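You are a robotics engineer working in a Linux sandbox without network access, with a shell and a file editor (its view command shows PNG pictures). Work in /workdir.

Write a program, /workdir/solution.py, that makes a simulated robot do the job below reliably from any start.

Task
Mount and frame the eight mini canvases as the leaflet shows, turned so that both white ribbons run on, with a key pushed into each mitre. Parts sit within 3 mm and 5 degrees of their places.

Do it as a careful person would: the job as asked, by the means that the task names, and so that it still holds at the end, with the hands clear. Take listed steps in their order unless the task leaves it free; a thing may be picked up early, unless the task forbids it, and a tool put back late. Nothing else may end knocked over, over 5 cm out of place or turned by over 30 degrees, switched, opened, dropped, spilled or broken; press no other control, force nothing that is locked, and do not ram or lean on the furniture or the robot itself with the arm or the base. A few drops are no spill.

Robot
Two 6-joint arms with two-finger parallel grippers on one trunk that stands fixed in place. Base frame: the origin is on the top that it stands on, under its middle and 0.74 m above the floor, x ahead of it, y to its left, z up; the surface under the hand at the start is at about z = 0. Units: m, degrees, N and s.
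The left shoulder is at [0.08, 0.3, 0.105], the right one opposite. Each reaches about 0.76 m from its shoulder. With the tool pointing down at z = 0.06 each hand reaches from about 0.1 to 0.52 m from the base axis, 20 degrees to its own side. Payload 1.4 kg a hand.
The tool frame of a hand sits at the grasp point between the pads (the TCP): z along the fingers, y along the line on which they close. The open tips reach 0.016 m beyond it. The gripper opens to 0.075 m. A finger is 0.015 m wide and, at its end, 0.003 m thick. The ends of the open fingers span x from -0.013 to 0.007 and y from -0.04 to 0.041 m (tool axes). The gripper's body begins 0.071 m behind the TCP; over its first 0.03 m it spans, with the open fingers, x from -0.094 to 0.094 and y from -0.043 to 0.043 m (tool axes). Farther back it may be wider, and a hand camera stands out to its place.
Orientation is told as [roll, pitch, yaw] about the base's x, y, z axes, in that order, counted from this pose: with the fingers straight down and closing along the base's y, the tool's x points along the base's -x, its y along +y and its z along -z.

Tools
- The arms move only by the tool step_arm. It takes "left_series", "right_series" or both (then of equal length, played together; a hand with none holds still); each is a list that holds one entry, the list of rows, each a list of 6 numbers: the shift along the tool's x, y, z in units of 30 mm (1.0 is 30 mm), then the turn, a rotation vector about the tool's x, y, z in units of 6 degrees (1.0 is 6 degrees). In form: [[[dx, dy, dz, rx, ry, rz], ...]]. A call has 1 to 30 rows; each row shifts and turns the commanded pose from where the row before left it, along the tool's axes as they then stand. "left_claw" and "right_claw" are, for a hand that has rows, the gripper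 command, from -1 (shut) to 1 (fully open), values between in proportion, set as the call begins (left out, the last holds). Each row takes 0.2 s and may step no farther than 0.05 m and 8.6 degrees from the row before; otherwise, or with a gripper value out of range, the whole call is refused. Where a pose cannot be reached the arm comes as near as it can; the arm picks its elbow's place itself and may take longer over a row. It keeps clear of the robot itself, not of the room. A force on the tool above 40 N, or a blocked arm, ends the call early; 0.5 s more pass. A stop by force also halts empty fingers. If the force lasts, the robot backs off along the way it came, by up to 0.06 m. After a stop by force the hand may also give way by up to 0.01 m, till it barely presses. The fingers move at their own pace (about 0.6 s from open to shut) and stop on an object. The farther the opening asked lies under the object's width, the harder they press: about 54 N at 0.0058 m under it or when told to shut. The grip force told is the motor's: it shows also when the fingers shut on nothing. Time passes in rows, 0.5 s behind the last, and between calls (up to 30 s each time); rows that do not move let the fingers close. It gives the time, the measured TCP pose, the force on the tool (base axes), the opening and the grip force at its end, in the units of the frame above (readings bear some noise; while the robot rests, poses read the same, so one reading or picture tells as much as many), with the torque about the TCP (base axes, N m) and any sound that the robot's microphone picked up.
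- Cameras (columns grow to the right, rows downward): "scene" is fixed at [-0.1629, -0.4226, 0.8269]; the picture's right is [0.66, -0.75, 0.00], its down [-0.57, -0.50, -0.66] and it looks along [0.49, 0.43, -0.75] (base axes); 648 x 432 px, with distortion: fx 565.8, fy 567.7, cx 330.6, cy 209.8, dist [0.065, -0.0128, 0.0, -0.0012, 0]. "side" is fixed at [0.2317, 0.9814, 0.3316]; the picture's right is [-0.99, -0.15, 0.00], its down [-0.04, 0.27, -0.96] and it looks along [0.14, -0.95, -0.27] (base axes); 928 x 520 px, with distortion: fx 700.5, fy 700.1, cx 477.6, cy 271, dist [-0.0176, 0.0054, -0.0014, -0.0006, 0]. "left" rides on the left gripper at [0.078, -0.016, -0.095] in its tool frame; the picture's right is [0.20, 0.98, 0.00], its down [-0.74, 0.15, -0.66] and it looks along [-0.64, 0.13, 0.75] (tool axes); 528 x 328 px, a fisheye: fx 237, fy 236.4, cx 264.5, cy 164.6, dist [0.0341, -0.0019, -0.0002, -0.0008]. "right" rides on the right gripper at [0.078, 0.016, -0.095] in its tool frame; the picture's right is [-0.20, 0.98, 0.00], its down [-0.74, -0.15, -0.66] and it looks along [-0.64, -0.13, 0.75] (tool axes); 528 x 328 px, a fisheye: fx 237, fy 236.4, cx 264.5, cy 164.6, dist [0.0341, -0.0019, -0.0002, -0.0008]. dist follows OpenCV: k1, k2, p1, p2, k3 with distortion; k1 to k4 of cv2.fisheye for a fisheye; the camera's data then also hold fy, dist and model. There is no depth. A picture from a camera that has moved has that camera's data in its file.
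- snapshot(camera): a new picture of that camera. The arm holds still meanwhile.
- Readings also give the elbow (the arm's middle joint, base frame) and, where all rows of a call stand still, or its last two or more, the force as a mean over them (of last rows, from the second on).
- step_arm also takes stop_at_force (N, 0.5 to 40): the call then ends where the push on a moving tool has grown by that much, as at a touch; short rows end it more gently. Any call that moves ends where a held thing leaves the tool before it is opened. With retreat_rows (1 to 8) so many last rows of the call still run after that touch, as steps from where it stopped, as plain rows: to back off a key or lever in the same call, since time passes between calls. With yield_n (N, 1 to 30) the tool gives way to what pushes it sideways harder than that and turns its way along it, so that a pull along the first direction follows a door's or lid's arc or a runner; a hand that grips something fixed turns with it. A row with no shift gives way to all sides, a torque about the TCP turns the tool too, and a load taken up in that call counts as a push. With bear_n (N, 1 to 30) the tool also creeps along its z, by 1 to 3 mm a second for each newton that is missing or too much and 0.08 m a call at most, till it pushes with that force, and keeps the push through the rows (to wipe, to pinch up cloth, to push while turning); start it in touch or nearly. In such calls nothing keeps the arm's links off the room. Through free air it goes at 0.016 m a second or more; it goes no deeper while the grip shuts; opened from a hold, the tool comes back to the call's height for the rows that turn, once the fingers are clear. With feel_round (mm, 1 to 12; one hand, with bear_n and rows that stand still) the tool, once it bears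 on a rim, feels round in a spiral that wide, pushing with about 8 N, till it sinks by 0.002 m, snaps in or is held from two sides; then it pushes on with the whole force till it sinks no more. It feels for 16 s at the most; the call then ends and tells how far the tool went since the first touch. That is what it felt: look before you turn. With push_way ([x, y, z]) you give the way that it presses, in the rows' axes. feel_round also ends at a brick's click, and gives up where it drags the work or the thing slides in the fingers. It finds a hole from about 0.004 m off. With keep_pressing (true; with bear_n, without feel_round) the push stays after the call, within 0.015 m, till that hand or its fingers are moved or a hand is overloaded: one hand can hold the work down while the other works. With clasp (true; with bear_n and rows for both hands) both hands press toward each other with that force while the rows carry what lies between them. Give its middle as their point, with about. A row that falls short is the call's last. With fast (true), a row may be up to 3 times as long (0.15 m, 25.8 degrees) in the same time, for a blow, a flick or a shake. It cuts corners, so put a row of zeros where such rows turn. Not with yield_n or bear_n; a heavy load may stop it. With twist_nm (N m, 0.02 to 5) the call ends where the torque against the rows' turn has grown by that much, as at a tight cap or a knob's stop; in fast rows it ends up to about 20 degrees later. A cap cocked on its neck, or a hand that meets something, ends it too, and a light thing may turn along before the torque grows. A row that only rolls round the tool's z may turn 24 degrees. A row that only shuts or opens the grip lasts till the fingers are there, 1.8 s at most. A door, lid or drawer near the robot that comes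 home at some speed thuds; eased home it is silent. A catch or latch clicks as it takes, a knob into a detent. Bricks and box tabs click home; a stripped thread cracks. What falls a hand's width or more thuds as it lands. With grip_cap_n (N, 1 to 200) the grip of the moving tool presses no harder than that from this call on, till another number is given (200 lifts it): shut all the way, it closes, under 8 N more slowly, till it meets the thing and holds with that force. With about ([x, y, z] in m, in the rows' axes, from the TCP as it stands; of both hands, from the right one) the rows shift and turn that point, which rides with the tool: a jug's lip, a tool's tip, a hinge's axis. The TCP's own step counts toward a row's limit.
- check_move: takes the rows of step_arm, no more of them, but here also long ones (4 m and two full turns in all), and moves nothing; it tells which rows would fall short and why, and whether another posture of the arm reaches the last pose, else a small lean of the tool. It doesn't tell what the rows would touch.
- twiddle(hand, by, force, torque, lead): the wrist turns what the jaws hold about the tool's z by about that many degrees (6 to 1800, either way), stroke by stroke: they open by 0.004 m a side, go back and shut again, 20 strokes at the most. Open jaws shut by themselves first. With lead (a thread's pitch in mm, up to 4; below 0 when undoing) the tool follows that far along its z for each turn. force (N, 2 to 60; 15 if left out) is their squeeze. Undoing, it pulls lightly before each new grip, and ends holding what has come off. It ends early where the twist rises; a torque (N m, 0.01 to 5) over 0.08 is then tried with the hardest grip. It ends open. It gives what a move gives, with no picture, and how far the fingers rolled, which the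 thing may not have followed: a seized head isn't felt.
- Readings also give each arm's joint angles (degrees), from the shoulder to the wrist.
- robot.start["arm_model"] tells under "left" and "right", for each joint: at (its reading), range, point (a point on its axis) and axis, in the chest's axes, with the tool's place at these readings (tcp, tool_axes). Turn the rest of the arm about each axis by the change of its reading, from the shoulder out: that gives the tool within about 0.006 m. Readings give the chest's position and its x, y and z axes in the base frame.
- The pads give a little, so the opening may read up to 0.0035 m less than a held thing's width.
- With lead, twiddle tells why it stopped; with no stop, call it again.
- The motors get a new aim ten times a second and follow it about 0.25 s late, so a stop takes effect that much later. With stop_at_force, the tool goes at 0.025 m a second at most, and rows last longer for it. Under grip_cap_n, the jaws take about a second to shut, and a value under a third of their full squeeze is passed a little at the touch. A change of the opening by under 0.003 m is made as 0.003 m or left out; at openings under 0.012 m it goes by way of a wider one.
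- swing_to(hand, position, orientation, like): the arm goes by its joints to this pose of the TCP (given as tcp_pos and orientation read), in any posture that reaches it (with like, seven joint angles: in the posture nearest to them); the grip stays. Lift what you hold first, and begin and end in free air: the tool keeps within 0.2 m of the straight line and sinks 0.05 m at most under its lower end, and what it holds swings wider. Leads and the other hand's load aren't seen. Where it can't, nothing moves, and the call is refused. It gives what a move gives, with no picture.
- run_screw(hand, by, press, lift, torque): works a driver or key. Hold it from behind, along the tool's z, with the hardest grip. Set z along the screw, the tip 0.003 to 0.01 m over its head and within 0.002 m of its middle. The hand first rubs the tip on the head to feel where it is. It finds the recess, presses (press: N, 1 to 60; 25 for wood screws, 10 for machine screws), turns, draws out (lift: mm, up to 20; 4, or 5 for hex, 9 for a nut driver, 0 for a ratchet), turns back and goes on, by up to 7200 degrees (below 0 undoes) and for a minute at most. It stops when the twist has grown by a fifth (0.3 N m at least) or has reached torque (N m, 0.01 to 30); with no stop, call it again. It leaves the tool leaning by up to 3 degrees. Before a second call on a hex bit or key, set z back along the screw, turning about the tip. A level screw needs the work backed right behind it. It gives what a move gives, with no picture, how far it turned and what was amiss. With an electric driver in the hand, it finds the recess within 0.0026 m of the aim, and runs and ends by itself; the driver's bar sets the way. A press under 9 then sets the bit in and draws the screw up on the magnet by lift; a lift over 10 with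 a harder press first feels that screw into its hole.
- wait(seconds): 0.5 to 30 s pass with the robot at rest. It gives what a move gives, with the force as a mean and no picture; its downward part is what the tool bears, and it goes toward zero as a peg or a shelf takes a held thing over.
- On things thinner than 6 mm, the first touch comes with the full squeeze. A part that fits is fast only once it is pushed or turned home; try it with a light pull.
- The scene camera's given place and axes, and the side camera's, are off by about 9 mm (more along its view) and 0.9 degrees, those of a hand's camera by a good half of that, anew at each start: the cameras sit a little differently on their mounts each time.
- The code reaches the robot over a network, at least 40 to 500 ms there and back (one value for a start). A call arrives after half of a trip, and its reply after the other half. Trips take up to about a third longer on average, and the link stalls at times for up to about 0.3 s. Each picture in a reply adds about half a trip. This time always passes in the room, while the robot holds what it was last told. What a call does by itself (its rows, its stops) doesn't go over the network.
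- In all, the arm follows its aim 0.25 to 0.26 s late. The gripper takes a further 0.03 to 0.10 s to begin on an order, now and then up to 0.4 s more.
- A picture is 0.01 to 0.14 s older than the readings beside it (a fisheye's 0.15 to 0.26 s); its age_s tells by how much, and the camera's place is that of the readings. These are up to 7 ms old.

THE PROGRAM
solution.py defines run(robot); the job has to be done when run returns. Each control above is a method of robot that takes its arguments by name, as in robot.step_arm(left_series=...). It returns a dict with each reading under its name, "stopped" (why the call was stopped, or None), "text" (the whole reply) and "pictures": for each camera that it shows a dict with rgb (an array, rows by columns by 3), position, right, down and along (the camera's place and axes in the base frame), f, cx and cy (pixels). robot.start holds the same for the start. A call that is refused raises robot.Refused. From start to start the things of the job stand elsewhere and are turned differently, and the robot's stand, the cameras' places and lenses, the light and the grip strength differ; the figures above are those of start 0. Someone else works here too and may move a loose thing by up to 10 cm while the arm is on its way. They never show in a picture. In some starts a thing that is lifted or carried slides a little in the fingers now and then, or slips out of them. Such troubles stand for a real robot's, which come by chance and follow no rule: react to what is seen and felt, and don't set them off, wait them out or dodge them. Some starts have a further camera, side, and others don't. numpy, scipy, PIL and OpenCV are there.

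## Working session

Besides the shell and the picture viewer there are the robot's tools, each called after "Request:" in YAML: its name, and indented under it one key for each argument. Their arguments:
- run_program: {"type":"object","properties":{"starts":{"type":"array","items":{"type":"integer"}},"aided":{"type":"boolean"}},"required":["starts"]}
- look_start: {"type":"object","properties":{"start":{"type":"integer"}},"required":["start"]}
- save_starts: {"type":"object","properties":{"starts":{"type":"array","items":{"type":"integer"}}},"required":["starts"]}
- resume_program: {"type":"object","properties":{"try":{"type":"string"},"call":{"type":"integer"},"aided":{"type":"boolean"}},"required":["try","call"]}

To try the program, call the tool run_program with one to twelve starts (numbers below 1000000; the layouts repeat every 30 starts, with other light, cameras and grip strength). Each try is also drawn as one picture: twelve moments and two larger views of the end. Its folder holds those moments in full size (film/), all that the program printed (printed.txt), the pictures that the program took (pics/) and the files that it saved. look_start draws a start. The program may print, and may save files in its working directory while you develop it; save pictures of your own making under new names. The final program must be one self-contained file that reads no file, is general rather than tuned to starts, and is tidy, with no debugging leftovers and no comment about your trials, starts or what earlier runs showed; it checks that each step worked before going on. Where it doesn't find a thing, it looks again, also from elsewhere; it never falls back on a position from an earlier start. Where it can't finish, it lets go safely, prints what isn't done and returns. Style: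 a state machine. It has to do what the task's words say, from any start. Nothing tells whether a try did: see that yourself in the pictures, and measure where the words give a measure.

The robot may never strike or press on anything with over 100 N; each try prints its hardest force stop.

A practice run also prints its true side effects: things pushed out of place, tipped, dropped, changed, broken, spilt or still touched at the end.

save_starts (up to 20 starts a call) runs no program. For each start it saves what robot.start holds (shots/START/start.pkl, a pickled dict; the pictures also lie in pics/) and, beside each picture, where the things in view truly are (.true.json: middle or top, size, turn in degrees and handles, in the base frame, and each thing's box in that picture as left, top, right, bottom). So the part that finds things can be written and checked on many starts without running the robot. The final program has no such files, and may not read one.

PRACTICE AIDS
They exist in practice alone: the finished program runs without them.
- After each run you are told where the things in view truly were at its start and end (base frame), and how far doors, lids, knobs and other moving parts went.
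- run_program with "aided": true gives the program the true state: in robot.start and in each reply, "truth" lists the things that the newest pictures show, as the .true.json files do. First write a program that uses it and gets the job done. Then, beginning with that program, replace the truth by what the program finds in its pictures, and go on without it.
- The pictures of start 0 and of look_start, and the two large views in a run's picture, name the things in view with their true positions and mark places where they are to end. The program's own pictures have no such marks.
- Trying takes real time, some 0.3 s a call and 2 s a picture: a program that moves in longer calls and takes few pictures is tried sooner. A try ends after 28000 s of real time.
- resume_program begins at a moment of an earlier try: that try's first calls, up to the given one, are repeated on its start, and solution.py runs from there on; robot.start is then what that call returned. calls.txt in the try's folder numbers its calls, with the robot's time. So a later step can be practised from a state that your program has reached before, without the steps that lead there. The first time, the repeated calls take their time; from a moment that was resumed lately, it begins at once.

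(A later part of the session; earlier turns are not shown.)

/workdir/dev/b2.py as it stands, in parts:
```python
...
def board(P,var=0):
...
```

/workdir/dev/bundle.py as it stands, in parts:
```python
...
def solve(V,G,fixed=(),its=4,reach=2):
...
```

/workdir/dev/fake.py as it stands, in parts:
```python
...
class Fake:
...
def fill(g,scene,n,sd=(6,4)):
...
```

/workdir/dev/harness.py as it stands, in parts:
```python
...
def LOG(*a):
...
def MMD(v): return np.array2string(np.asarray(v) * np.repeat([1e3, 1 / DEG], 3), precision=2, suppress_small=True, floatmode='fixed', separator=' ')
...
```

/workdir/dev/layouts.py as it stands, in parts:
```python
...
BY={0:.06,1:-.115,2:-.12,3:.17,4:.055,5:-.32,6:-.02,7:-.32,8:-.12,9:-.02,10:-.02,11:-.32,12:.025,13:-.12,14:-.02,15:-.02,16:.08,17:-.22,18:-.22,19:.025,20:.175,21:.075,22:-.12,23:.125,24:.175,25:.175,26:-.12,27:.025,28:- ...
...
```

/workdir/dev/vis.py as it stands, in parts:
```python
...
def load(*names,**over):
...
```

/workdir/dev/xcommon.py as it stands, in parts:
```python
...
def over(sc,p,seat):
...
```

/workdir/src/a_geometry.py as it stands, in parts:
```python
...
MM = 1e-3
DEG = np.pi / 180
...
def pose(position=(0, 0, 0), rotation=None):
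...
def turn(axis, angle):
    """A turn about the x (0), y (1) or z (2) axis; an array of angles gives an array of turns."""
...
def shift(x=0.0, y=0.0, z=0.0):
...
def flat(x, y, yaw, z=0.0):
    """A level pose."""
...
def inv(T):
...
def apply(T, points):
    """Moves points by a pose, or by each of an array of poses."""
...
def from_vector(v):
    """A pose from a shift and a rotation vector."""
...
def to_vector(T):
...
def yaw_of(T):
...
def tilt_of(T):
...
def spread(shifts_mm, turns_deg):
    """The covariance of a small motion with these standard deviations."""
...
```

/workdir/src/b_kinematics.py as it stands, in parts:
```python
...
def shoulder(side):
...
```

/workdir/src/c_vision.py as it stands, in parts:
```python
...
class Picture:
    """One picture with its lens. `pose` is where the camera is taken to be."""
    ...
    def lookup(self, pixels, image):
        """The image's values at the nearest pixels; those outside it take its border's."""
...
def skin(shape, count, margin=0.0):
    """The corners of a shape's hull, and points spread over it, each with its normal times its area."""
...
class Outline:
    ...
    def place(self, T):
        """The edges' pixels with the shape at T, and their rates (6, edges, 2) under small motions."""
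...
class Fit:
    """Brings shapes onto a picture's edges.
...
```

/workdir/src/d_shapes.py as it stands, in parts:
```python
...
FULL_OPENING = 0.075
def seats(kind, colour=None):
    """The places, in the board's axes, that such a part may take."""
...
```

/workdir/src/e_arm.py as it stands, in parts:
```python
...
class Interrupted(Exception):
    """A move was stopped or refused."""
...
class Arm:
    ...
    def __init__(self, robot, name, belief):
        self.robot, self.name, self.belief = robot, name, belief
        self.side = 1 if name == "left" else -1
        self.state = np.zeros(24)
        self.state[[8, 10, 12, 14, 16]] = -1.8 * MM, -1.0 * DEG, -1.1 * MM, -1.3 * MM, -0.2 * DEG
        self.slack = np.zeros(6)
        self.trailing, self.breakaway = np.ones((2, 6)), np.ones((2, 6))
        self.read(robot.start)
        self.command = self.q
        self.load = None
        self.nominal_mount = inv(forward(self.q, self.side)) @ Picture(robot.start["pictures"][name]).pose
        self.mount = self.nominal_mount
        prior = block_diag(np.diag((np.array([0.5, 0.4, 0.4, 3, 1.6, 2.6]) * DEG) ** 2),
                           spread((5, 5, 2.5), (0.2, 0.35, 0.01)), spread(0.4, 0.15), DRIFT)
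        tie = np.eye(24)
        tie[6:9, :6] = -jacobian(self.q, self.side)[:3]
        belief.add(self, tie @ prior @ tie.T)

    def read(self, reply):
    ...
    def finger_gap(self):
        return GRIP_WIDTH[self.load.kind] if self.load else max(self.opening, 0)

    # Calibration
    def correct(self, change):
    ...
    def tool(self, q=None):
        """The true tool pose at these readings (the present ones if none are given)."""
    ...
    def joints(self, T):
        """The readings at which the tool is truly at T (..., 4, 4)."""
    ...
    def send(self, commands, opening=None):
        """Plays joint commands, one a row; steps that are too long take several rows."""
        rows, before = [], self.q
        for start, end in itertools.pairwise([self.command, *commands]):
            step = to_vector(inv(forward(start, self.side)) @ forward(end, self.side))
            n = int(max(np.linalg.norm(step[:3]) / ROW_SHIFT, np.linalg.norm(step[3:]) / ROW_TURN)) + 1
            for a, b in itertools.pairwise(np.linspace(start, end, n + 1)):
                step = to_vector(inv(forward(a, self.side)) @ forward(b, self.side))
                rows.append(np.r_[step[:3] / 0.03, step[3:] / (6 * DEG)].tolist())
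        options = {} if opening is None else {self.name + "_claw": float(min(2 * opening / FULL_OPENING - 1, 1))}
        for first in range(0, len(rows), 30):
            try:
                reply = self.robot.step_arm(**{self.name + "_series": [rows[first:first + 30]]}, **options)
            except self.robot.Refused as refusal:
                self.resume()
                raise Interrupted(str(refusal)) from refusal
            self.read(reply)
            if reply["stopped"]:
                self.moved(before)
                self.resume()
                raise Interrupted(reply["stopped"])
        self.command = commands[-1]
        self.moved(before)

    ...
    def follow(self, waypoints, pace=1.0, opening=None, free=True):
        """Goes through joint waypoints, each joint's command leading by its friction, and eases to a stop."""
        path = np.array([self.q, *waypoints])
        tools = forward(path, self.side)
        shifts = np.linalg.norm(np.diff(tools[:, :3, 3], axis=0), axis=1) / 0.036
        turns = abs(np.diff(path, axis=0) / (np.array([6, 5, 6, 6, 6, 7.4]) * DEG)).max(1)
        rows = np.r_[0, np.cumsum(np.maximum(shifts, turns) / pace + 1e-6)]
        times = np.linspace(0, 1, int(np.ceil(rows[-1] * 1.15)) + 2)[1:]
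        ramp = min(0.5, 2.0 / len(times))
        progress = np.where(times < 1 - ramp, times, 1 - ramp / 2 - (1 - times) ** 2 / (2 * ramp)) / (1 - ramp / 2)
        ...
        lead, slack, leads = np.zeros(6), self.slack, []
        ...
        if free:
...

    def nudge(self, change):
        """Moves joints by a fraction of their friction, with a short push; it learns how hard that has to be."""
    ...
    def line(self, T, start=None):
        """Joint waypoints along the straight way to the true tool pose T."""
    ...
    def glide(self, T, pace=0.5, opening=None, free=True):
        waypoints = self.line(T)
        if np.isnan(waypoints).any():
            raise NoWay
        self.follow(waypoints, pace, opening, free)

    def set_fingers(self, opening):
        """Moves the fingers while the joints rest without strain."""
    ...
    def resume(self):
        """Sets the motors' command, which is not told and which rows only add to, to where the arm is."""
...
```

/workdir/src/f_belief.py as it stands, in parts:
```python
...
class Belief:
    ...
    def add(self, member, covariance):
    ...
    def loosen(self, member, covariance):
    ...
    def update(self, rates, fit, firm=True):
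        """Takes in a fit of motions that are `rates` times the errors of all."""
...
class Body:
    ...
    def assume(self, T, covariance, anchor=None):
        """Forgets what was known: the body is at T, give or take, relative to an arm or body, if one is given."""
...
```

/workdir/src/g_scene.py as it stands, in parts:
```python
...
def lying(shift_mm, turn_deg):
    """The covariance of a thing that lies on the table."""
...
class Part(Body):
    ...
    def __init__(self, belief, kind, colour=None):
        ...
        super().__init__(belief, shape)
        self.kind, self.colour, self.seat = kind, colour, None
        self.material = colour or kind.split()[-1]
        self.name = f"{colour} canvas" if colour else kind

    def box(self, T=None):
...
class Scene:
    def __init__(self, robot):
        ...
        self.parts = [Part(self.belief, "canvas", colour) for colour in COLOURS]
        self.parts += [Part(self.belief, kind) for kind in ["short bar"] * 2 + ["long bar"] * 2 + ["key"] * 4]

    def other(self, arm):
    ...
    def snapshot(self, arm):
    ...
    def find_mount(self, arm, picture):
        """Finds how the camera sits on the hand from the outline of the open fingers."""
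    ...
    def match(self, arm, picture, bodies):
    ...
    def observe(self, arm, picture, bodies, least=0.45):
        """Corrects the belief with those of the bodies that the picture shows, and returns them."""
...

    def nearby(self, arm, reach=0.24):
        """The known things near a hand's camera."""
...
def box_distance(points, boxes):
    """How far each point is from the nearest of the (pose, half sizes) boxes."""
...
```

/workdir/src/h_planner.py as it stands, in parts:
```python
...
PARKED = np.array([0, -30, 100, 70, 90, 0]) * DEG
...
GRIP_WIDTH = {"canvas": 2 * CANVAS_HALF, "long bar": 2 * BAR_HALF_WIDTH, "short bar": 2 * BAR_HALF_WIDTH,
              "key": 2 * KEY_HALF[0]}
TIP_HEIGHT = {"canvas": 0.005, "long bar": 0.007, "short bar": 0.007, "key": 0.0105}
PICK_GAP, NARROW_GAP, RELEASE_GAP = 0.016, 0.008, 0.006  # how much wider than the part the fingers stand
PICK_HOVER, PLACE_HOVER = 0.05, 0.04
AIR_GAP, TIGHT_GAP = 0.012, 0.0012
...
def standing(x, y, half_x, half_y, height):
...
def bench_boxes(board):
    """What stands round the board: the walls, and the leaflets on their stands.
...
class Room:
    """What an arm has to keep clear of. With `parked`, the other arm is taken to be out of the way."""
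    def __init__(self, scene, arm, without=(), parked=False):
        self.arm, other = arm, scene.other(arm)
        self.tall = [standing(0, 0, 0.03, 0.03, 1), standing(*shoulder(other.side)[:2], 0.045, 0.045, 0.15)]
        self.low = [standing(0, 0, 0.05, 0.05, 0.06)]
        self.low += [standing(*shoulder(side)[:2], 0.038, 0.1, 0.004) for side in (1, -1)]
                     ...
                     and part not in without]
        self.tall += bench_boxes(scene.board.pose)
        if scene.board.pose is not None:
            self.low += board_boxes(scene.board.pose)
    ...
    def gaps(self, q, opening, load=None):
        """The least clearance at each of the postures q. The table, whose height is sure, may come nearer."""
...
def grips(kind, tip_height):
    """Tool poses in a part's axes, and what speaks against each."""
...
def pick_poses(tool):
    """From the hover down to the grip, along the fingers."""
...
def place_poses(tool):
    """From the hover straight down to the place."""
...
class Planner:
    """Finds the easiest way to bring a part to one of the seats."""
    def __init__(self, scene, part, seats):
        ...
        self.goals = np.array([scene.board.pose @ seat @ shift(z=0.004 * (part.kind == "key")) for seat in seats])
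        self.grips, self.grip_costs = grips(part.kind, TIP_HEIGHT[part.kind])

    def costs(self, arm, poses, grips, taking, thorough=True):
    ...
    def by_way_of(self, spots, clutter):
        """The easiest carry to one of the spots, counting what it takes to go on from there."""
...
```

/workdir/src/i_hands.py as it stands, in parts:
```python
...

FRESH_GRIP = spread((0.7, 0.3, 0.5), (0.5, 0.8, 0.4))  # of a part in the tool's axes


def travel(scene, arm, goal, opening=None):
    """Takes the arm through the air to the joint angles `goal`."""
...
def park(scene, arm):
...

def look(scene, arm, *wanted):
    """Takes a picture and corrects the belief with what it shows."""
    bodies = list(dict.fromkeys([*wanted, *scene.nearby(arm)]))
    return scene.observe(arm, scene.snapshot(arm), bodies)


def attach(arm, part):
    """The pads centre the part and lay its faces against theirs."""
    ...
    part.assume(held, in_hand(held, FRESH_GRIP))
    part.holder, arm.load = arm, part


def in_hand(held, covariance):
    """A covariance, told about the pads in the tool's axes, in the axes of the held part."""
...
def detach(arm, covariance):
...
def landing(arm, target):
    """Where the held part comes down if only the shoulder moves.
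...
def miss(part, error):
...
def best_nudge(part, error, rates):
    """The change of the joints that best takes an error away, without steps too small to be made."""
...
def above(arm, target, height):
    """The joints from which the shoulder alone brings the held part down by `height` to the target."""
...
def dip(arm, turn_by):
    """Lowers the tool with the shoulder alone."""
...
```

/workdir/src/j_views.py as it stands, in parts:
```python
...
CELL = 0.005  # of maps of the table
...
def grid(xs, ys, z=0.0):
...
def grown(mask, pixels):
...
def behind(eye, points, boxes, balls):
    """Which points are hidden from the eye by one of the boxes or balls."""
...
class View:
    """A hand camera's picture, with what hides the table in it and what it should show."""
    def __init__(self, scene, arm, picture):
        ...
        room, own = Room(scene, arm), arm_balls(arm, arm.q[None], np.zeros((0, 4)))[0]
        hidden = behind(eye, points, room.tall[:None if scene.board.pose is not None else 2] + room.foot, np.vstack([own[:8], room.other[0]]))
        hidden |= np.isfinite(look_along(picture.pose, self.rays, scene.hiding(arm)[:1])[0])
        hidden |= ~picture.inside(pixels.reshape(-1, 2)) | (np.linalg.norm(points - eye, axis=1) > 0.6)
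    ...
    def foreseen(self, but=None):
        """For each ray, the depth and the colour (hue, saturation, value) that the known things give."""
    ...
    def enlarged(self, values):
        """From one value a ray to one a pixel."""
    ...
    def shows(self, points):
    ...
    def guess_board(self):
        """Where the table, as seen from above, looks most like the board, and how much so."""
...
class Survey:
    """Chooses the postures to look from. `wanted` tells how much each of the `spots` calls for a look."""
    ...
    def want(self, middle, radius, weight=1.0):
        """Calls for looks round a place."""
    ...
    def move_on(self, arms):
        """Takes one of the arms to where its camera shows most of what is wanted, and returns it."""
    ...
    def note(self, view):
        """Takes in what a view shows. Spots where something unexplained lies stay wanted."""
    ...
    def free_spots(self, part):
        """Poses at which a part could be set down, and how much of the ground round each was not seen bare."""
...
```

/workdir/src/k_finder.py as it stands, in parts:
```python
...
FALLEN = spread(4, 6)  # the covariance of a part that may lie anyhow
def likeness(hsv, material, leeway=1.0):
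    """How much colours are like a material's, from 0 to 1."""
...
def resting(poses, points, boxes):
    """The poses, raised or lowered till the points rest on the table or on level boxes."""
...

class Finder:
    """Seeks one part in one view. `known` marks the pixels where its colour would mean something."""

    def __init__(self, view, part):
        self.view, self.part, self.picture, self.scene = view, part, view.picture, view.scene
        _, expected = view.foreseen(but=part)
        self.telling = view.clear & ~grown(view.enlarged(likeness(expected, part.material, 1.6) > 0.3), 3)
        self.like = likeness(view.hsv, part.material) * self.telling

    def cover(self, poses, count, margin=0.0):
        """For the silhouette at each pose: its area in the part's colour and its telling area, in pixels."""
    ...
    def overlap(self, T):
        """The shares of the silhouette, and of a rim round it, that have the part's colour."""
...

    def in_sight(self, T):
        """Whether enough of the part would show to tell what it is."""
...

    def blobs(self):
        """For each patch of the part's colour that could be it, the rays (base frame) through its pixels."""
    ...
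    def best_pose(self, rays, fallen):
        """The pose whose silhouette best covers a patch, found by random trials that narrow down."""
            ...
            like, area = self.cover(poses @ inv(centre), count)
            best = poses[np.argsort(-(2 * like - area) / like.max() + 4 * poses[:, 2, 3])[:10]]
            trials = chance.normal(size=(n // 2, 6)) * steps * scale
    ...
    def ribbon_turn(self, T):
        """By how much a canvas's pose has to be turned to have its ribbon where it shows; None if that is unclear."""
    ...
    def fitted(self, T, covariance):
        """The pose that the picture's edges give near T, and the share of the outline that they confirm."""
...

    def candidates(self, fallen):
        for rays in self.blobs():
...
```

```bash
cd /workdir && python - <<'E'
import re
def sub(f,a,b,n=1):
    s=open(f).read(); assert s.count(a)>=1,(f,a); open(f,'w').write(s.replace(a,b) if n==0 else s.replace(a,b,n))
# arm
sub('src/e_arm.py','''        return GRIP_WIDTH[self.load.kind] if self.load else max(self.opening, 0)
''','''        return self.load_width if self.load else max(self.opening, 0)

    def has_dropped(self):
        return self.load is not None and self.opening < self.load_width - 0.005
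''')
sub('src/e_arm.py','''        self.load = None
''','''        self.load, self.load_width = None, 0.0
''')
sub('src/e_arm.py','''            if reply["stopped"]:
                self.moved(before)
                self.resume()
                raise Interrupted(reply["stopped"])
''','''            if reply["stopped"] or self.has_dropped():
                self.moved(before)
                self.resume()
                raise Interrupted(reply["stopped"] or "the part has left the fingers")
''')
sub('src/e_arm.py','''        path = np.array([self.q, *waypoints])
''','''        path = np.array([self.q, *waypoints])
        if np.isnan(path).any():
            raise NoWay
''')
sub('src/e_arm.py','''        waypoints = self.line(T)
        if np.isnan(waypoints).any():
            raise NoWay
        self.follow(waypoints, pace, opening, free)
''','''        self.follow(self.line(T), pace, opening, free)
''')
# scene
sub('src/g_scene.py','''        self.kind, self.colour, self.seat = kind, colour, None
''','''        self.kind, self.colour, self.seat = kind, colour, None
        self.setbacks = self.detours = 0
''')
sub('src/g_scene.py','''    def nearby(self''','''    def recheck(self, arm, picture, part, leeway):
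        """Tells whether the part has plainly moved, by no more than the leeway; the belief then goes with it."""
        _, tight = self.match(arm, picture, [part])
        loose = Fit(picture, tight.bodies, tight.covariance + leeway, tight.others)
        doubt = tight.covariance + np.linalg.solve(loose.covariance @ loose.information + np.eye(6), loose.covariance)
        surprise = loose.motion @ np.linalg.solve(doubt, loose.motion)
        moved = surprise > 30 and loose.counts[0] > 12 and loose.shares[0] > max(0.55, tight.shares[0] - 0.02)
        if moved:
            part.correct(loose.motion)
            self.belief.loosen(part, leeway / 4)
        return moved

    def nearby(self''')
# planner
sub('src/h_planner.py','''        self.tall = [standing(0, 0, 0.03, 0.03, 1), standing(*shoulder(other.side)[:2], 0.045, 0.045, 0.15)]
''','''        self.posts = [standing(0, 0, 0.03, 0.03, 1), standing(*shoulder(other.side)[:2], 0.045, 0.045, 0.15)]
        self.tall = self.posts + bench_boxes(scene.board.pose)
''')
sub('src/h_planner.py','''        self.tall += bench_boxes(scene.board.pose)
''','')
sub('src/h_planner.py','''        self.grips, self.grip_costs = grips(part.kind, TIP_HEIGHT[part.kind])
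''','''        self.grips, costs = grips(part.kind, TIP_HEIGHT[part.kind])
        self.grip_costs = costs + 0.3 * part.setbacks * np.random.default_rng(part.setbacks).random(len(costs))
''')
sub('src/j_views.py','''        hidden = behind(eye, points, room.tall[:None if scene.board.pose is not None else 2] + room.foot, np.vstack([own[:8], room.other[0]]))
''','''        boxes = room.foot + (room.posts if scene.board.pose is None else room.tall)
        hidden = behind(eye, points, boxes, np.vstack([own[:8], room.other[0]]))
''')
sub('src/i_hands.py','''    part.holder, arm.load = arm, part
''','''    part.holder, arm.load, arm.load_width = arm, part, arm.opening + PAD_GIVE
''')
sub('src/i_hands.py','''FRESH_GRIP = spread((0.7, 0.3, 0.5), (0.5, 0.8, 0.4))  # of a part in the tool's axes
''','''PAD_GIVE = 0.0006  # by how much the opening reads under the width of what is held
# How a part may sit, slide, yield to a push and creep between the pads (tool axes).
FRESH_GRIP = spread((0.7, 0.3, 0.5), (0.5, 0.8, 0.4))
SLIDE = spread((3, 0.1, 3), (0.3, 6, 0.3))
YIELD = spread((0.3, 0.1, 0.3), (0.2, 0.5, 0.2))
CREEP = spread(0.05, 0.05)
''')
sub('src/i_hands.py','''    bodies = list(dict.fromkeys([*wanted, *scene.nearby(arm)]))
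    return scene.observe(arm, scene.snapshot(arm), bodies)
''','''    picture = scene.snapshot(arm)
    if arm.load:
        scene.belief.loosen(arm.load, in_hand(arm.load.pose, play))
        scene.recheck(arm, picture, arm.load, in_hand(arm.load.pose, SLIDE))
    return scene.observe(arm, picture, scene.nearby(arm))
''')
sub('src/i_hands.py','''def look(scene, arm, *wanted):
    """Takes a picture and corrects the belief with what it shows."""''','''def look(scene, arm, play=CREEP):
    """Takes a picture, corrects the belief with the things that it shows, and returns them."""''')
# finder
s=open('src/k_finder.py').read()
s=s[:s.index('class Finder:')]+'''class Finder:
    """Seeks one part in one view. `telling` marks the pixels where its colour would mean something."""

    def __init__(self, view, part):
        self.view, self.part, self.picture, self.scene = view, part, view.picture, view.scene
        self.depth, expected = view.foreseen(but=part)
        self.telling = view.clear & ~grown(view.enlarged(likeness(expected, part.material, 1.6) > 0.3), 3)
        self.like = likeness(view.hsv, part.material) * self.telling

'''+s[s.index('    def cover(self'):s.index('    def in_sight(self')]+'''    def patch(self, T, points):
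        """The share of these points that tell anything, and the share of those that have the part's colour."""
        pixels = self.picture.pixels(apply(T, points.reshape(-1, 3)))
        telling, like = (self.picture.lookup(pixels, image) for image in (self.telling, self.like))
        return telling.mean(), like.sum() / max(telling.sum(), 1)

    def in_sight(self, T):
        """Whether enough of the part would show to tell what it is. Of a long bar one end will do."""
        points = skin(self.part.shape, 3000, 0.005)[1]
        ends = [self.patch(T, points[points[:, 0] * sign > 0.75 * self.part.size[0]])[0] > 0.55 for sign in (1, -1)]
        shown = self.patch(T, points)[0]
        return shown > 0.55 and all(ends) or self.part.kind == "long bar" and shown > 0.68 and any(ends)

    def ends_there(self, T):
        """Whether the part's colour is seen to stop at its ends."""
        (x, y, height), stops = self.part.size, []
        for sign in (1, -1):
            patches = [self.patch(T, grid(sign * (x + np.linspace(0.002, 0.012, 5)), np.linspace(-y, y, 7), z))
                       for z in (0, height)]
            if any(shown > 0.5 for shown, _ in patches):
                stops.append(any(shown > 0.5 and like < 0.3 for shown, like in patches))
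        return all(stops) and len(stops) > (self.part.kind != "long bar")

    def is_gone(self):
        """Whether the part would show plainly where it is believed to be, and does not."""
        T, eye = self.part.pose, self.picture.pose[:3, 3]
        points = apply(T, skin(self.part.shape, 150)[1])
        pixels, distances = self.picture.pixels(points), np.linalg.norm(points - eye, axis=1)
        unhidden = self.picture.lookup(pixels, self.view.enlarged(self.depth)) > distances - 0.01
        plain = unhidden & self.picture.lookup(pixels, self.telling) & (distances < 0.3)
        return plain.mean() > 0.6 and self.overlap(T)[0] < 0.2

    def agrees(self):
        """Whether the colours fit the believed pose."""
        inside, rim = self.overlap(self.part.pose)
        return inside > 0.5 and rim < 0.45 and not (self.part.colour and self.ribbon_turn(self.part.pose))

'''+s[s.index('    def blobs(self'):s.index('    def candidates(self')].replace('like.max() +','(like.max() + 1) +')+'''    def is_convincing(self, T, share, level):
        inside, rim = self.overlap(T)
        if self.part.material == "bar" and not (inside > 0.88 and self.ends_there(T)):
            return False
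        if level and box_distance(apply(T, [(0, 0, 0.005)]), Room(self.scene, self.view.arm).low)[0] < 0:
            return False
        return inside > 0.55 and rim < (0.2 if self.part.kind == "key" else 0.35) and share > (0.7 if level else 0.55)

    def candidates(self, fallen):
        for rays in self.blobs():
            T, covariance = self.best_pose(rays, fallen), FALLEN
            inside, rim = self.overlap(T)
            if inside < 0.55 or rim > 0.45 or not self.in_sight(T):
                continue
            level = tilt_of(T) < 8 * DEG and T[2, 3] < 0.004
            if level:
                T, covariance = flat(*T[:2, 3], yaw_of(T)), lying(3, 0.3 / self.part.size[0] ** 0.7)
            flips = (0, np.pi) if self.part.material == "bar" else (0,)
            T, share = max((self.fitted(T @ turn(2, flip), covariance) for flip in flips), key=lambda fit: fit[1])
            angle = self.ribbon_turn(T) if self.part.colour else 0
            if angle is not None and self.is_convincing(T, share, level):
                yield T @ turn(2, angle), covariance, share

    def find(self, fallen=False):
        """Tells whether the view shows the part; if so, the belief takes it in."""
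        self.part.pose = None
        found = max(self.candidates(fallen), key=lambda candidate: candidate[2], default=None)
        if found:
            self.part.assume(*found[:2])
            self.scene.observe(self.view.arm, self.picture, [self.part], least=0.4)
        return found is not None
'''
open('src/k_finder.py','w').write(s)
E
cat > src/l_job.py <<'E'
# --------------------------------------------------------------------------------------
# The job, as a state machine: each state is a method that returns the next one
# --------------------------------------------------------------------------------------

# The height over its seat at which a part may first touch, how closely it is aimed,
# and how far the shoulder then dips it.
ENTRY = {"canvas": (0.0083, 0.0006, 0.0045), "short bar": (0.017, 0.0005, 0.0045),
         "long bar": (0.020, 0.0005, 0.008), "key": (0.010, 0.0003, 0.0045)}
AIM_OFFSETS = np.array([(0, 0), (0, 0), (0.7, 0), (-0.35, 0.6), (-0.35, -0.6)]) * MM
AIM_HEIGHT = 0.0045
SEAT_PLAY = spread((0.25, 0.25, 0.05), (0.02, 0.02, 0.08))  # how far a push may shift the board and what is on it
EASY = 1.5  # the cost of a carry beyond which a detour is weighed
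MOST_SETBACKS, MOST_STATES = 10, 2000


class Job:
    """`part` is the part being dealt with, `carry` the plan for it and `stage` the kind of part whose turn it is."""

    def __init__(self, robot):
        self.scene = Scene(robot)
        self.survey = self.part = self.carry = None
        self.stage, self.looks_left, self.misses = "canvas", 14, 0
        self.dropped = set()

    def run(self):
        state = self.wake
        for _ in range(MOST_STATES):
            try:
                state = state()
            except Interrupted:
                state = self.recover
            if state is None:
                break
        self.finish()

    @property
    def arm(self):
        return self.carry.arm

    # Getting to know the room

    def wake(self):
        scene = self.scene
        for arm in scene.arms:
            mounted = scene.find_mount(arm, Picture(scene.robot.start["pictures"][arm.name]))
            arm.resume()
            park(scene, arm)
            if not mounted:
                arm.set_fingers(FULL_OPENING)
                scene.find_mount(arm, scene.snapshot(arm))
        self.survey = Survey(scene)
        return self.find_board

    def find_board(self):
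        scene, survey = self.scene, self.survey
        for looks in range(24):
            if looks % 8 == 0:
                survey.want(np.array([0.33, 0]), 0.25)
            arm = survey.move_on(scene.arms)
            view = View(scene, arm, scene.snapshot(arm))
            T, score = view.guess_board()
            if score > 0.55:
                scene.board.assume(T, lying(15, 4))
                if scene.observe(arm, view.picture, [scene.board], least=0.55):
                    return self.calibrate
                scene.board.pose = None
            survey.note(view)
            if score > 0.45:
                survey.want(T[:3, 3], 0.1)
        return None

    def calibrate(self):
        """Each hand looks at the board, which ties the arms' true poses to it."""
        for arm in sorted(self.scene.arms, key=lambda arm: -abs(arm.q - PARKED).max()):
            self.survey.wanted[:] = 0
            self.survey.want(self.scene.board.pose[:3, 3], 0.1)
            self.take_in(self.survey.move_on([arm]))
        self.survey.want(self.scene.board.pose[:3, 3], 0.35)
        return self.search

    def search(self):
        if not self.looks_left or all(part.pose is not None for part in self.scene.parts):
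            return self.choose
        self.looks_left -= 1
        self.take_in(self.survey.move_on(self.scene.arms))
        return self.search

    def take_in(self, arm, doubted=()):
        """Takes a picture, forgets the parts that are not where they were, and finds unknown ones.

        Gives the parts that the picture confirms. Those that are `doubted` are checked more closely.
        """
        scene, picture = self.scene, self.scene.snapshot(arm)
        for part, leeway in doubted:
            scene.recheck(arm, picture, part, leeway)
        seen = set(scene.observe(arm, picture, scene.nearby(arm, 0.3)))
        view = View(scene, arm, picture)
        seen -= {part for part, _ in doubted if part in seen and not Finder(view, part).agrees()}
        for part in scene.nearby(arm, 0.3)[1:]:
            if part not in seen and Finder(view, part).is_gone():
                self.lose(part)
        for part in reversed(scene.parts):
            if part.pose is None and any(Finder(view, part).find(fallen) for fallen in {False, part in self.dropped}):
                seen.add(part)
        self.survey.note(view)
        return seen

    def lose(self, part, fallen=False):
        """Forgets where a part is, and calls for a search round its last place."""
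        self.survey.want(self.scene.board.pose[:3, 3], 0.35, 0.02)
        self.survey.want(part.place()[:3, 3], 0.08)
        if fallen or part.seat is not None:
            self.dropped.add(part)
        if part.holder:
            part.holder.load = None
        part.pose = part.holder = part.seat = None
        self.looks_left = 8

    # Deciding what to do next

    def free_seats(self, part):
        taken = [other.seat[:3, 3] for other in self.scene.parts if other.seat is not None]
        return [seat for seat in seats(part.kind, part.colour) if not any(np.allclose(seat[:3, 3], p) for p in taken)]

    def plan(self, part, detour=False):
        """The easiest carry for a part: to a seat or, where that is hard or a detour is asked for, to a free spot."""
        planner = Planner(self.scene, part, self.free_seats(part))
        direct = planner.direct()
        if direct.cost < EASY + part.detours and not detour:
            return direct
        staged = planner.by_way_of(*self.survey.free_spots(part))
        return staged if detour or staged.cost + part.detours < direct.cost else direct

    def choose(self):
        """Canvases, then bars, then keys; within a stage, the part that is easiest to bring."""
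        todo = [part for part in self.scene.parts if part.seat is None]
        if not todo or todo[0].kind != self.stage:
            return self.inspect
        todo = [part for part in todo if part.kind == self.stage and part.setbacks < MOST_SETBACKS]
        if not todo:
            return None
        known = [part for part in todo if part.pose is not None]
        known.sort(key=lambda part: Planner(self.scene, part, self.free_seats(part)).direct().cost + part.setbacks)
        for self.part in known:
            self.carry = self.plan(self.part)
            if np.isfinite(self.carry.cost):
                return self.approach
        for part in todo:
            part.setbacks += 3
            if part.pose is None and part.setbacks > 3:
                self.dropped.add(part)
            elif part.pose is not None:
                self.lose(part, fallen=part.pose[2, 3] > 0.002)
        self.survey.want(self.scene.board.pose[:3, 3], 0.45, 0.3)
        self.looks_left = 12
        return self.search

    # Taking a part

    def grip_pose(self):
        return self.part.pose @ self.carry.grip

    def clearance(self, opening):
        """How much room the hand has on its way down to the part."""
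        q = self.arm.joints(pick_poses(self.grip_pose()))
        return -1 if np.isnan(q).any() else Room(self.scene, self.arm, [self.part]).gaps(q, opening).min()

    def approach(self):
        """Goes over the part and makes sure that it is still there."""
        scene, arm, part, planned = self.scene, self.arm, self.part, self.part.pose
        park(scene, scene.other(arm))
        opening = GRIP_WIDTH[part.kind] + PICK_GAP
        if self.clearance(opening) < 0.004:
            opening += NARROW_GAP - PICK_GAP
        travel(scene, arm, arm.joints(pick_poses(self.grip_pose())[0]), opening)
        scene.belief.loosen(part, FALLEN / 9 if planned[2, 3] > 0.002 else lying(1, 1))
        if part not in self.take_in(arm, [(part, lying(6, 0.8 / part.size[0] ** 0.7))]):
            part.setbacks += 1
            if part.pose is not None:
                self.lose(part)
            return self.search
        change = to_vector(inv(planned) @ part.pose)
        if max(np.linalg.norm(change[:3]) / 0.012, np.linalg.norm(change[3:]) / (8 * DEG)) > 1 \
                or self.clearance(opening) < TIGHT_GAP / 2:
            part.setbacks += 1
            return self.choose
        return self.descend

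    def descend(self):
        """Brings the open fingers round the part, in two steps where there is little room."""
        scene, arm, part = self.scene, self.arm, self.part
        if self.clearance(GRIP_WIDTH[part.kind] + PICK_GAP) < 0.006:
            arm.glide(self.grip_pose() @ shift(z=-0.02), 0.4)
            look(scene, arm)
        _, near, there = pick_poses(self.grip_pose())
        arm.follow(np.vstack([arm.line(near), arm.line(there, near)]), 0.4)
        for _ in range(3):
            scene.belief.loosen(part, lying(0.5, 0.5))
            if part not in self.take_in(arm, [(part, lying(3, 0.4 / part.size[0] ** 0.7))]):
                break
            error = to_vector(inv(self.grip_pose()) @ arm.tool())
            if (abs(error[:3]) < (0.002 if part.kind == "key" else 0.003, 0.003, 0.0015)).all():
                return self.grip
            arm.glide(self.grip_pose() @ shift(*-0.3 * error[:3]), 0.25, free=False)
        part.setbacks += 1
        self.rise(arm)
        return self.search

    def grip(self):
        arm, part = self.arm, self.part
        opening = arm.opening
        across = abs(self.carry.grip[:3, 1]) @ (np.array(part.size) * (2, 2, 1))
        arm.set_fingers(0)
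        if abs(arm.opening + PAD_GIVE - across) > 0.0025:
            arm.set_fingers(opening)
            self.rise(arm)
            self.scene.belief.loosen(part, lying(4, 4))
            part.setbacks += 1
            return self.choose
        attach(arm, part)
        self.misses = 0
        return self.lift

    def rise(self, arm, height=0.05):
        """Goes straight up or, where the arm is too short for that, back along the fingers."""
        try:
            arm.glide(shift(z=height) @ arm.tool(), 0.4, free=False)
        except NoWay:
            arm.glide(arm.tool() @ shift(z=-height), 0.4, free=False)

    def lift(self):
        if self.carry.seat is not None and miss(self.part, self.seat_error()) < 0.002:
            return self.press
        self.rise(self.arm)
        look(self.scene, self.arm)
        return self.bring

    # Bringing it to its place

    def bring(self):
        """Carries the part over its goal, planned anew for the way it sits in the fingers."""
        scene, part = self.scene, self.part
        arm, carry = part.holder, self.plan(part, detour=self.misses >= len(AIM_OFFSETS))
        if not np.isfinite(carry.cost):
            part.setbacks += 1
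            self.put_down(arm)
            return self.search
        self.carry, held = carry, part.pose
        travel(scene, arm, arm.joints(place_poses(carry.goal @ inv(held))[0]))
        look(scene, arm)
        if np.linalg.norm(to_vector(inv(held) @ part.pose) / np.repeat((0.003, 4 * DEG), 3)) > 1:
            return self.bring
        return self.set_down if carry.seat is None else self.aim

    def set_down(self):
        """Leaves the part on a free spot, to be taken again with a better grip or by the other hand."""
        arm, part, goal = self.arm, self.part, self.carry.goal
        near, there = (shift(z=z) @ goal @ inv(part.pose) for z in (0.012, -0.0015))
        arm.follow(np.vstack([arm.line(near), arm.line(there, near)]), 0.3, free=False)
        T = part.place()
        self.let_go(arm)
        part.assume(flat(*T[:2, 3], np.arctan2(T[1, 0], T[0, 0])), lying(4, 2))
        part.detours += 1
        part.setbacks += part.detours > 2
        self.rise(arm)
        self.take_in(arm)
        return self.choose

    def let_go(self, arm):
        part, opening = arm.load, arm.load_width + RELEASE_GAP
        detach(arm, spread(0.5, 0.5))
        arm.set_fingers(opening)
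        return part

    def put_down(self, arm):
        """Lowers a part that can go nowhere till it rests on what is under it."""
        part = arm.load
        points = np.vstack(skin(part.shape, 150)[:2])
        T = resting(part.place()[None].copy(), points, Room(self.scene, arm).low)[0]
        with contextlib.suppress(Interrupted):
            arm.glide(T @ inv(part.pose), 0.3, free=False)
        if arm.load:
            self.let_go(arm)
            self.lose(part, fallen=True)
        self.rise(arm)

    # Putting it on

    def seat_pose(self, part, seat):
        """Where a seat is. A key's goes with the two bars that form its slot."""
        T = self.scene.board.pose @ seat
        bars = [bar for bar in self.scene.parts if part.kind == "key" and bar.material == "bar"
                and bar.seat is not None and box_distance(T[None, :3, 3], [bar.box()])[0] < 0.01]
        shifts = [to_vector(inv(T) @ bar.pose @ inv(bar.seat) @ seat) for bar in bars]
        return T @ from_vector(np.mean(shifts, 0)) if bars else T

    def seat_error(self):
        return to_vector(inv(self.seat_pose(self.part, self.carry.seat)) @ self.part.place())

    def aim(self):
        """Holds the part just over its seat, corrects by sight till it would land right, and dips it."""
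        arm, part = self.arm, self.part
        touch, tolerance, depth = ENTRY[part.kind]

        def target():
            return self.seat_pose(part, self.carry.seat) @ shift(*AIM_OFFSETS[self.misses], touch)

        arm.follow(np.vstack([arm.line(target() @ shift(z=0.016) @ inv(part.pose)), above(arm, target(), AIM_HEIGHT)]), 0.25)
        arm.resume()
        for nudges in range(10):
            look(self.scene, arm)
            error, rates, angle = landing(arm, target())
            height = (inv(target()) @ part.place())[2, 3]
            if miss(part, error) < tolerance * (1 + nudges / 10) or nudges == 9:
                break
            change = best_nudge(part, error, rates)
            change[1] = -0.3 * DEG * (height < 0.002)
            arm.nudge(change)
        dip(arm, angle * (height + depth) / height if height > 0.001 else DEG)
        look(self.scene, arm, YIELD)
        return self.press

    def press(self):
        """Pushes the part home, gently till it has entered. One that does not give is lifted and aimed anew."""
        scene, arm, part = self.scene, self.arm, self.part
        touch, _, depth = ENTRY[part.kind]
        entered = touch - depth + 0.0027
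        for pushes in range(4):
            height = self.seat_error()[2]
            if height > entered and pushes:
                break
            goal = height - 0.009 if height > entered else -0.003 * (pushes + 1)
            arm.glide(self.seat_pose(part, self.carry.seat) @ shift(z=goal) @ inv(part.pose), 0.15, free=False)
            for body in scene.known():
                if body is scene.board or body.seat is not None:
                    scene.belief.loosen(body, SEAT_PLAY / 4)
            look(scene, arm, YIELD)
            if goal < 0 and self.seat_error()[2] < 0.0012 + 0.0004 * pushes:
                return self.release
        self.misses += 1
        self.rise(arm, touch + 0.008 - self.seat_error()[2])
        if self.misses < len(AIM_OFFSETS):
            return self.aim
        part.setbacks += 2
        self.rise(arm, 0.025)
        return self.bring

    def release(self):
        arm, part = self.arm, self.part
        self.let_go(arm)
        part.seat = self.carry.seat
        self.dropped.discard(part)
        self.rise(arm, PLACE_HOVER)
        self.check_seats(arm, [part])
        return self.search if part.pose is None else self.choose

    # Checking

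    def check_seats(self, arm, parts):
        """Looks at parts that have been put on; those that are off their seats have to be done again."""
        seen = self.take_in(arm, [(part, spread(2, 0.25 / part.size[0] ** 0.7)) for part in parts])
        for part in seen.intersection(parts):
            if part.seat is not None:
                error = to_vector(inv(self.seat_pose(part, part.seat)) @ part.pose)
                if np.linalg.norm(error[:3]) > 0.0025 or np.linalg.norm(error[3:]) > 4 * DEG:
                    part.seat = None
                    part.setbacks += 2
        return seen

    def inspect(self):
        """After each stage, all that has been put on is looked over."""
        scene = self.scene
        unseen = {part for part in scene.parts if part.seat is not None}
        for _ in range(4):
            if unseen:
                self.survey.wanted[:] = 0
                for part in unseen:
                    self.survey.want(part.pose[:3, 3], 0.03)
                unseen -= self.check_seats(self.survey.move_on(scene.arms), unseen)
                unseen = {part for part in unseen if part.seat is not None}
        todo = [part for part in scene.parts if part.seat is None]
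        if not todo:
            return None
        self.stage = todo[0].kind
        return self.choose

    # When a move has been cut short

    def recover(self):
        """Finds out whether the part is still held, gets the hand clear, and goes on from there."""
        scene = self.scene
        if self.survey is None or scene.board.pose is None:
            self.looks_left -= 1
            return None if self.looks_left < 0 else self.find_board if self.survey else self.wake
        if self.part:
            self.part.setbacks += 1
        for arm in scene.arms:
            if arm.has_dropped():
                self.lose(arm.load, fallen=True)
            if arm.tool()[2, 3] < 0.07:
                with contextlib.suppress(Interrupted):
                    self.rise(arm, 0.04)
            if arm.load and arm.load.setbacks < MOST_SETBACKS:
                return self.bring
            if arm.load:
                self.put_down(arm)
        return self.search

    def finish(self):
        for arm in self.scene.arms:
            with contextlib.suppress(Interrupted):
                if arm.load:
                    self.put_down(arm)
                park(self.scene, arm)
        left = [part.name for part in self.scene.parts if part.seat is None]
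        print("Not done: " + ", ".join(left) if left else "All canvases, bars and keys are in place.")


def run(robot):
    Job(robot).run()
E
cat > dev/hooks.py <<'E'
import time as _t0
def _wrap(cls,name,after):
    old=getattr(cls,name)
    def f(self,*a,**k):
        t=_t0.process_time()
        try: r=old(self,*a,**k)
        except Interrupted as e:
            LOG('!!',name,type(e).__name__,str(e)[:150]); raise
        after(self,r,_t0.process_time()-t,*a,**k); return r
    f.__name__=name; setattr(cls,name,f)
def _P(T): return 'none' if T is None else '(%.3f %.3f %.3f y%.0f t%.0f)'%(*T[:3,3],np.arctan2(T[1,0],T[0,0])/DEG,tilt_of(T)/DEG)
def _state(name):
    def after(j,r,dt):
        nx=getattr(r,'__name__',None); x=''
        if name in('choose','bring') and j.carry and j.carry.arm and nx in('approach','aim','set_down','bring'):
            c=j.carry; x='%s %s %s cost %.2f pitch %.0f %s %s sb%d'%(j.part.name,_P(j.part.place()),c.arm.name,c.cost,np.degrees(np.arccos(np.clip(-c.grip[2,2],-1,1))),'STAGE' if c.seat is None else 'seat',_P(c.goal),j.part.setbacks)
        if name in('approach','descend') and j.part.pose is not None: x=MMD(to_vector(inv(j.grip_pose())@j.arm.tool()))
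        if name=='grip': x=j.arm.opening
        if name in('aim','press','release') and j.part.pose is not None: x='%s m%d n%d %s'%(MMD(j.seat_error()),j.misses,_N[0],j.arm.force); _N[0]=0
        if name=='search' and nx=='search': x='missing '+','.join(p.name[:4] for p in j.scene.parts if p.pose is None)
        if name=='find_board': x=_P(j.scene.board.pose)
        if name=='inspect': x=' '.join('%s%.1f/%.1f'%(p.name[:2],np.linalg.norm(e[:3])*1e3,np.linalg.norm(e[3:])/DEG) for p in j.scene.parts if p.seat is not None for e in [to_vector(inv(j.scene.board.pose@p.seat)@p.pose)])
        if not(name=='search' and nx=='choose'): LOG(name,'->',nx,x,'(%.0fs)'%dt if dt>8 else '')
    _wrap(Job,name,after)
_N=[0]
for _n in 'wake find_board calibrate search choose approach descend grip lift bring set_down aim press release inspect recover'.split(): _state(_n)
_wrap(Arm,'nudge',lambda *a:_N.__setitem__(0,_N[0]+1))
_wrap(Scene,'recheck',lambda s,r,dt,arm,pic,p,l: r and LOG('   MOVED',p.name,'held' if p.holder else _P(p.pose),MMD(to_vector(p.pose)) if p.holder else ''))
_wrap(Job,'lose',lambda s,r,dt,p,fallen=False: LOG('   LOST',p.name,fallen))
_wrap(Finder,'find',lambda s,r,dt,fallen=False: r and LOG('   found',s.part.name,_P(s.part.pose),'fallen' if fallen else ''))
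E
export OMP_NUM_THREADS=1 OPENBLAS_NUM_THREADS=1
cat > dev/feas.py <<'E'
from fake import *
import time
g=load(); globals().update(g)
for s in (map(int,sys.argv[1:]) if sys.argv[1:] else range(30)):
    R=Fake(s); j=Job(R); sc=j.scene; sc.board.assume(flat(.27 if s==23 else .32,BY[s],0),lying(10,1)); fill(g,sc,s); o=[]; t=time.time()
    if s==1: sc.parts[2].assume(flat(.624,-.472,-136*DEG),lying(1,1))
    j.survey=sv=Survey.__new__(Survey); sv.scene=sc; sv.map=grid(np.arange(0.05, 0.6, CELL), np.arange(-0.6, 0.6, CELL)); sv.bare=sv.map[...,1]<BY[s]+.33
    for kind in ('canvas','short bar','long bar','key'):
        todo=[p for p in sc.parts if p.kind==kind and p.pose is not None]
        o+=['?']*sum(p.kind==kind and p.pose is None for p in sc.parts)
        while todo:
            p=min(todo,key=lambda p:Planner(sc,p,j.free_seats(p)).direct().cost); c=j.plan(p)
            if not np.isfinite(c.cost) or p.detours>3: o.append('XX'+p.name[:3]); c=c._replace(seat=j.free_seats(p)[0])
            else:
                pit=np.degrees(np.arccos(np.clip(-c.grip[2,2],-1,1))); o.append('%s%s%.1f'%('*' if c.seat is None else '',c.arm.name[0],c.cost)+('/%d'%round(pit) if pit>1 else ''))
            if c.seat is None: p.pose=c.goal; p.detours+=1
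            else: p.seat=c.seat; p.pose=sc.board.pose@p.seat; todo.remove(p)
        o.append('|')
    print(s,BY[s],' '.join(o),'%.0fs'%(time.time()-t),flush=True)
E
(python dev/feas.py $(seq 0 14) > v/f0.txt 2>&1 & python dev/feas.py $(seq 15 29) > v/f1.txt 2>&1; wait); cat v/f0.txt v/f1.txt
```

```text
0 0.06 l0.0 r0.0 l0.0 l0.3 l0.3/10 r0.4/10 l0.4 r0.4/10 | l0.6/20 *r0.8 l0.0 | l0.3/10 l1.1/20 | l0.0 r0.0 r0.0 XXkey | 5s
1 -0.115 r0.0 r0.0 r0.2/10 l0.6/20 l0.7/20 l1.0/20 r1.2/28 *r1.5/36 r0.0 | r0.0 l0.0 | r0.2 r0.5/10 | l0.0 r0.2/10 l0.3 r1.3/20 | 4s
2 -0.12 r0.0 r0.4/10 r0.5/20 l1.0/20 *l1.6/36 r0.0 *r1.0/10 r0.1 *r0.8 r0.0 *l0.9/10 r0.0 | l0.1 *r0.8 r0.0 | r0.1 r0.4/10 | r0.0 l0.0 r0.0 l0.3 | 7s
3 0.17 l0.0 l0.0 l0.0 r0.2/10 l0.3/10 l0.8/20 r1.4/28 XXblu | l0.0 r1.3/28 | l0.0 l0.2/10 | r0.1 l0.6/20 *r0.9/10 l0.0 XXkey | 4s
4 0.055 l0.0 l0.0 l0.2 r0.2/10 r0.4/10 r0.4/10 *r0.8 l0.0 *l1.2/28 l0.0 | l0.0 r0.0 | l0.7/10 l0.7/20 | l0.0 l0.0 r0.6/20 *r1.1/20 r0.0 | 6s
5 -0.32 r0.0 r0.0 r0.0 r0.2/10 r0.3/10 r0.5/10 r1.1/28 *r1.0/20 r0.0 | r0.0 r0.0 | r0.0 r0.1 | r0.0 r0.0 r0.4 XXkey | 4s
6 -0.02 r0.0 r0.0 r0.0 l0.1 l0.2/10 l0.2/10 l1.2/28 *r0.9 l0.0 | l0.0 *r1.2/20 r0.0 | r0.6/10 r1.3/28 | r0.0 r0.0 l0.1/10 l0.2/10 | 6s
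7 -0.32 r0.0 r0.0 r0.0 r0.0 r0.9/20 *r1.1/20 r0.0 *l1.7/36 r0.0 *r2.0/44 r0.0 | r0.0 r0.0 | r0.0 r0.2 | r0.0 r0.0 r0.6/20 XXkey | 6s
8 -0.12 r0.0 r0.0 r0.1 r0.2/10 r0.7/20 l0.8/20 r1.5/28 *l1.4/36 r0.0 | r0.0 l0.0 | r0.2/10 r0.8/20 | r0.0 r0.0 l0.3 *l0.9/10 r0.0 | 5s
9 -0.02 r0.0 l0.0 r0.0 l0.2/10 l0.3 r0.7/20 r1.2/28 *l0.8 r0.0 | r0.0 l0.0 | r0.3/10 *r1.4/20 r0.0 | r0.0 r0.0 l0.1 l0.6/20 | 7s
10 -0.02 r0.0 r0.0 r0.1 l0.2 l0.2/10 l0.2/10 r0.2 r0.7/20 | r0.0 l0.0 | r0.7/20 r1.4/28 | r0.0 l0.0 l0.2 r0.4/10 | 4s
11 -0.32 r0.0 r0.0 r0.0 r0.0 r0.0 r0.0 r0.6/20 *r1.5/28 r0.0 | r0.0 *r0.9 r0.0 | r0.2 r0.2 | r0.2/10 r0.2/10 r0.8/20 XXkey | 5s
12 0.025 l0.0 l0.0 l0.1 r0.2/10 l0.2/10 r1.2/28 *l0.8 r0.0 *r1.2/20 r0.2/10 | l0.0 r0.0 | r0.4 *l1.4/20 l0.2/10 | l0.0 r0.0 r0.0 l0.0 | 7s
13 -0.12 r0.0 r0.0 r0.0 r0.1 r0.5/10 l0.8/20 r1.1/28 *l0.9/10 r0.0 | r0.0 l0.0 | r0.1 r0.4/10 | r0.0 r0.0 l0.3 XXkey | 5s
14 -0.02 r0.0 r0.0 l0.2/10 l0.3 r0.3 l1.2/28 *r1.0/20 r0.0 *r0.8 l0.0 | r0.0 r1.4/28 | r0.6/10 r1.4/28 | l0.0 l0.1 r0.6/20 r0.9/20 | 5s
15 -0.02 r0.0 r0.2/10 r0.2 r0.7/20 l0.9/20 r1.0/20 l1.2 *l0.9/10 l0.0 | l0.0 *r0.8 r0.0 | r0.5/10 l1.4/28 | l0.0 r0.0 r0.0 XXkey | 6s
16 0.08 l0.0 l0.0 r0.0 l0.2/10 r0.5/10 r0.8/20 *r0.8 l0.0 *l1.6/36 l0.0 | l0.0 r0.0 | l0.2/10 l1.2/10 | r0.0 r0.0 l0.4/10 XXkey | 6s
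17 -0.22 r0.0 r0.0 r0.0 r0.0 r0.2/10 r0.3/10 *l0.8 r0.0 *l1.0/20 r0.0 | r0.0 r0.0 | r0.0 r0.2 | r0.1/10 r0.2/10 r0.5/10 XXkey | 6s
18 -0.22 r0.0 r0.0 r0.0 r0.0 r0.2/10 r1.5/28 *l1.3/28 r0.0 XXblu | r0.0 r0.0 | r0.0 r0.3/10 | r0.1/10 r0.2 XXkey *l0.9/10 r0.0 | 5s
19 0.025 r0.0 l0.2/10 r0.6/10 l0.8/20 r1.0/28 *r0.8 l0.0 *l0.8 l0.0 XXora | r0.0 *l0.9 l0.0 | r0.7/20 l1.4/28 | l0.0 r0.0 r0.0 l0.2/10 | 6s
20 0.175 l0.0 l0.0 l0.0 l0.0 r0.3/10 *r0.8 l0.0 XXpin *r0.8 l0.0 | l0.0 r0.2/10 | l0.0 l0.3/10 | ? l0.3/10 r0.5/20 *r1.1/20 l0.0 | 6s
21 0.075 l0.0 r0.1 l0.2/10 l0.2/10 l0.3 r0.4/10 r0.4/10 *r0.8 l0.0 | l0.0 r0.0 | l0.2/10 l1.3/28 | l0.0 l0.0 r0.0 r1.3/28 | 5s
22 -0.12 r0.0 r0.0 l0.2 r0.5/10 l0.8/20 r0.9/28 r1.1/28 *r0.9 r0.1 | r0.0 r0.2/10 | r0.1 r0.8/20 | r0.0 r0.0 l0.9/10 *l1.2/28 r0.0 | 4s
23 0.125 l0.0 l0.0 l0.0 r0.0 r0.6/20 r1.0/28 *r0.8 l0.0 *l0.8 l0.0 | l0.0 r0.0 | l0.0 l0.1 | l0.0 r0.0 l0.2/10 *l1.5/10 l0.7/20 | 6s
24 0.175 l0.0 l0.0 l0.1/10 l0.2/10 l0.6/20 *r0.9/10 l0.0 *r0.9/10 l0.0 XXpin | l0.0 r0.2/10 | l0.0 l0.3/10 | l0.0 l0.0 l0.5/10 *r1.2/20 l0.2/10 | 6s
25 0.175 l0.0 l0.0 l0.0 l0.2/10 r0.3/10 *r0.8 l0.0 *l1.0/10 l0.0 *l1.2/28 l0.0 | l0.0 l0.2/10 | l0.0 l0.3/10 | l0.4/10 r0.5/20 l0.5/20 *r1.1/20 l0.0 | 8s
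26 -0.12 r0.0 r0.0 r0.1 l0.2 r0.2/10 r0.6/20 *l0.9/10 r0.0 *l0.8 r0.0 | r0.0 l0.0 | r0.2 r0.4/10 | r0.0 l0.1 l0.9/20 XXkey | 6s
27 0.025 r0.0 l0.0 r0.2/10 r0.2/10 l1.1/28 r1.2/28 *l1.0/20 l0.0 *l0.8 r0.0 | l0.0 r0.0 | l0.4/10 r1.4/28 | l0.0 r0.0 l0.2/10 XXkey | 6s
28 -0.02 r0.0 r0.0 r0.1 l0.2/10 l0.2/10 r0.8/20 *l0.8 r0.0 *l1.7/44 l0.0 | r0.0 l0.0 | r0.4/10 *l1.4/20 l0.0 | r0.1 l0.5/20 l0.6 r1.4/20 | 7s
29 -0.32 r0.0 r0.0 r0.0 r0.0 r0.1 r0.6/20 r1.3/28 XXpur | r0.0 r0.0 | r0.0 r0.1 | r0.0 r0.3/10 *r1.6/36 r0.0 *r1.8/44 r0.1 | 4s
```

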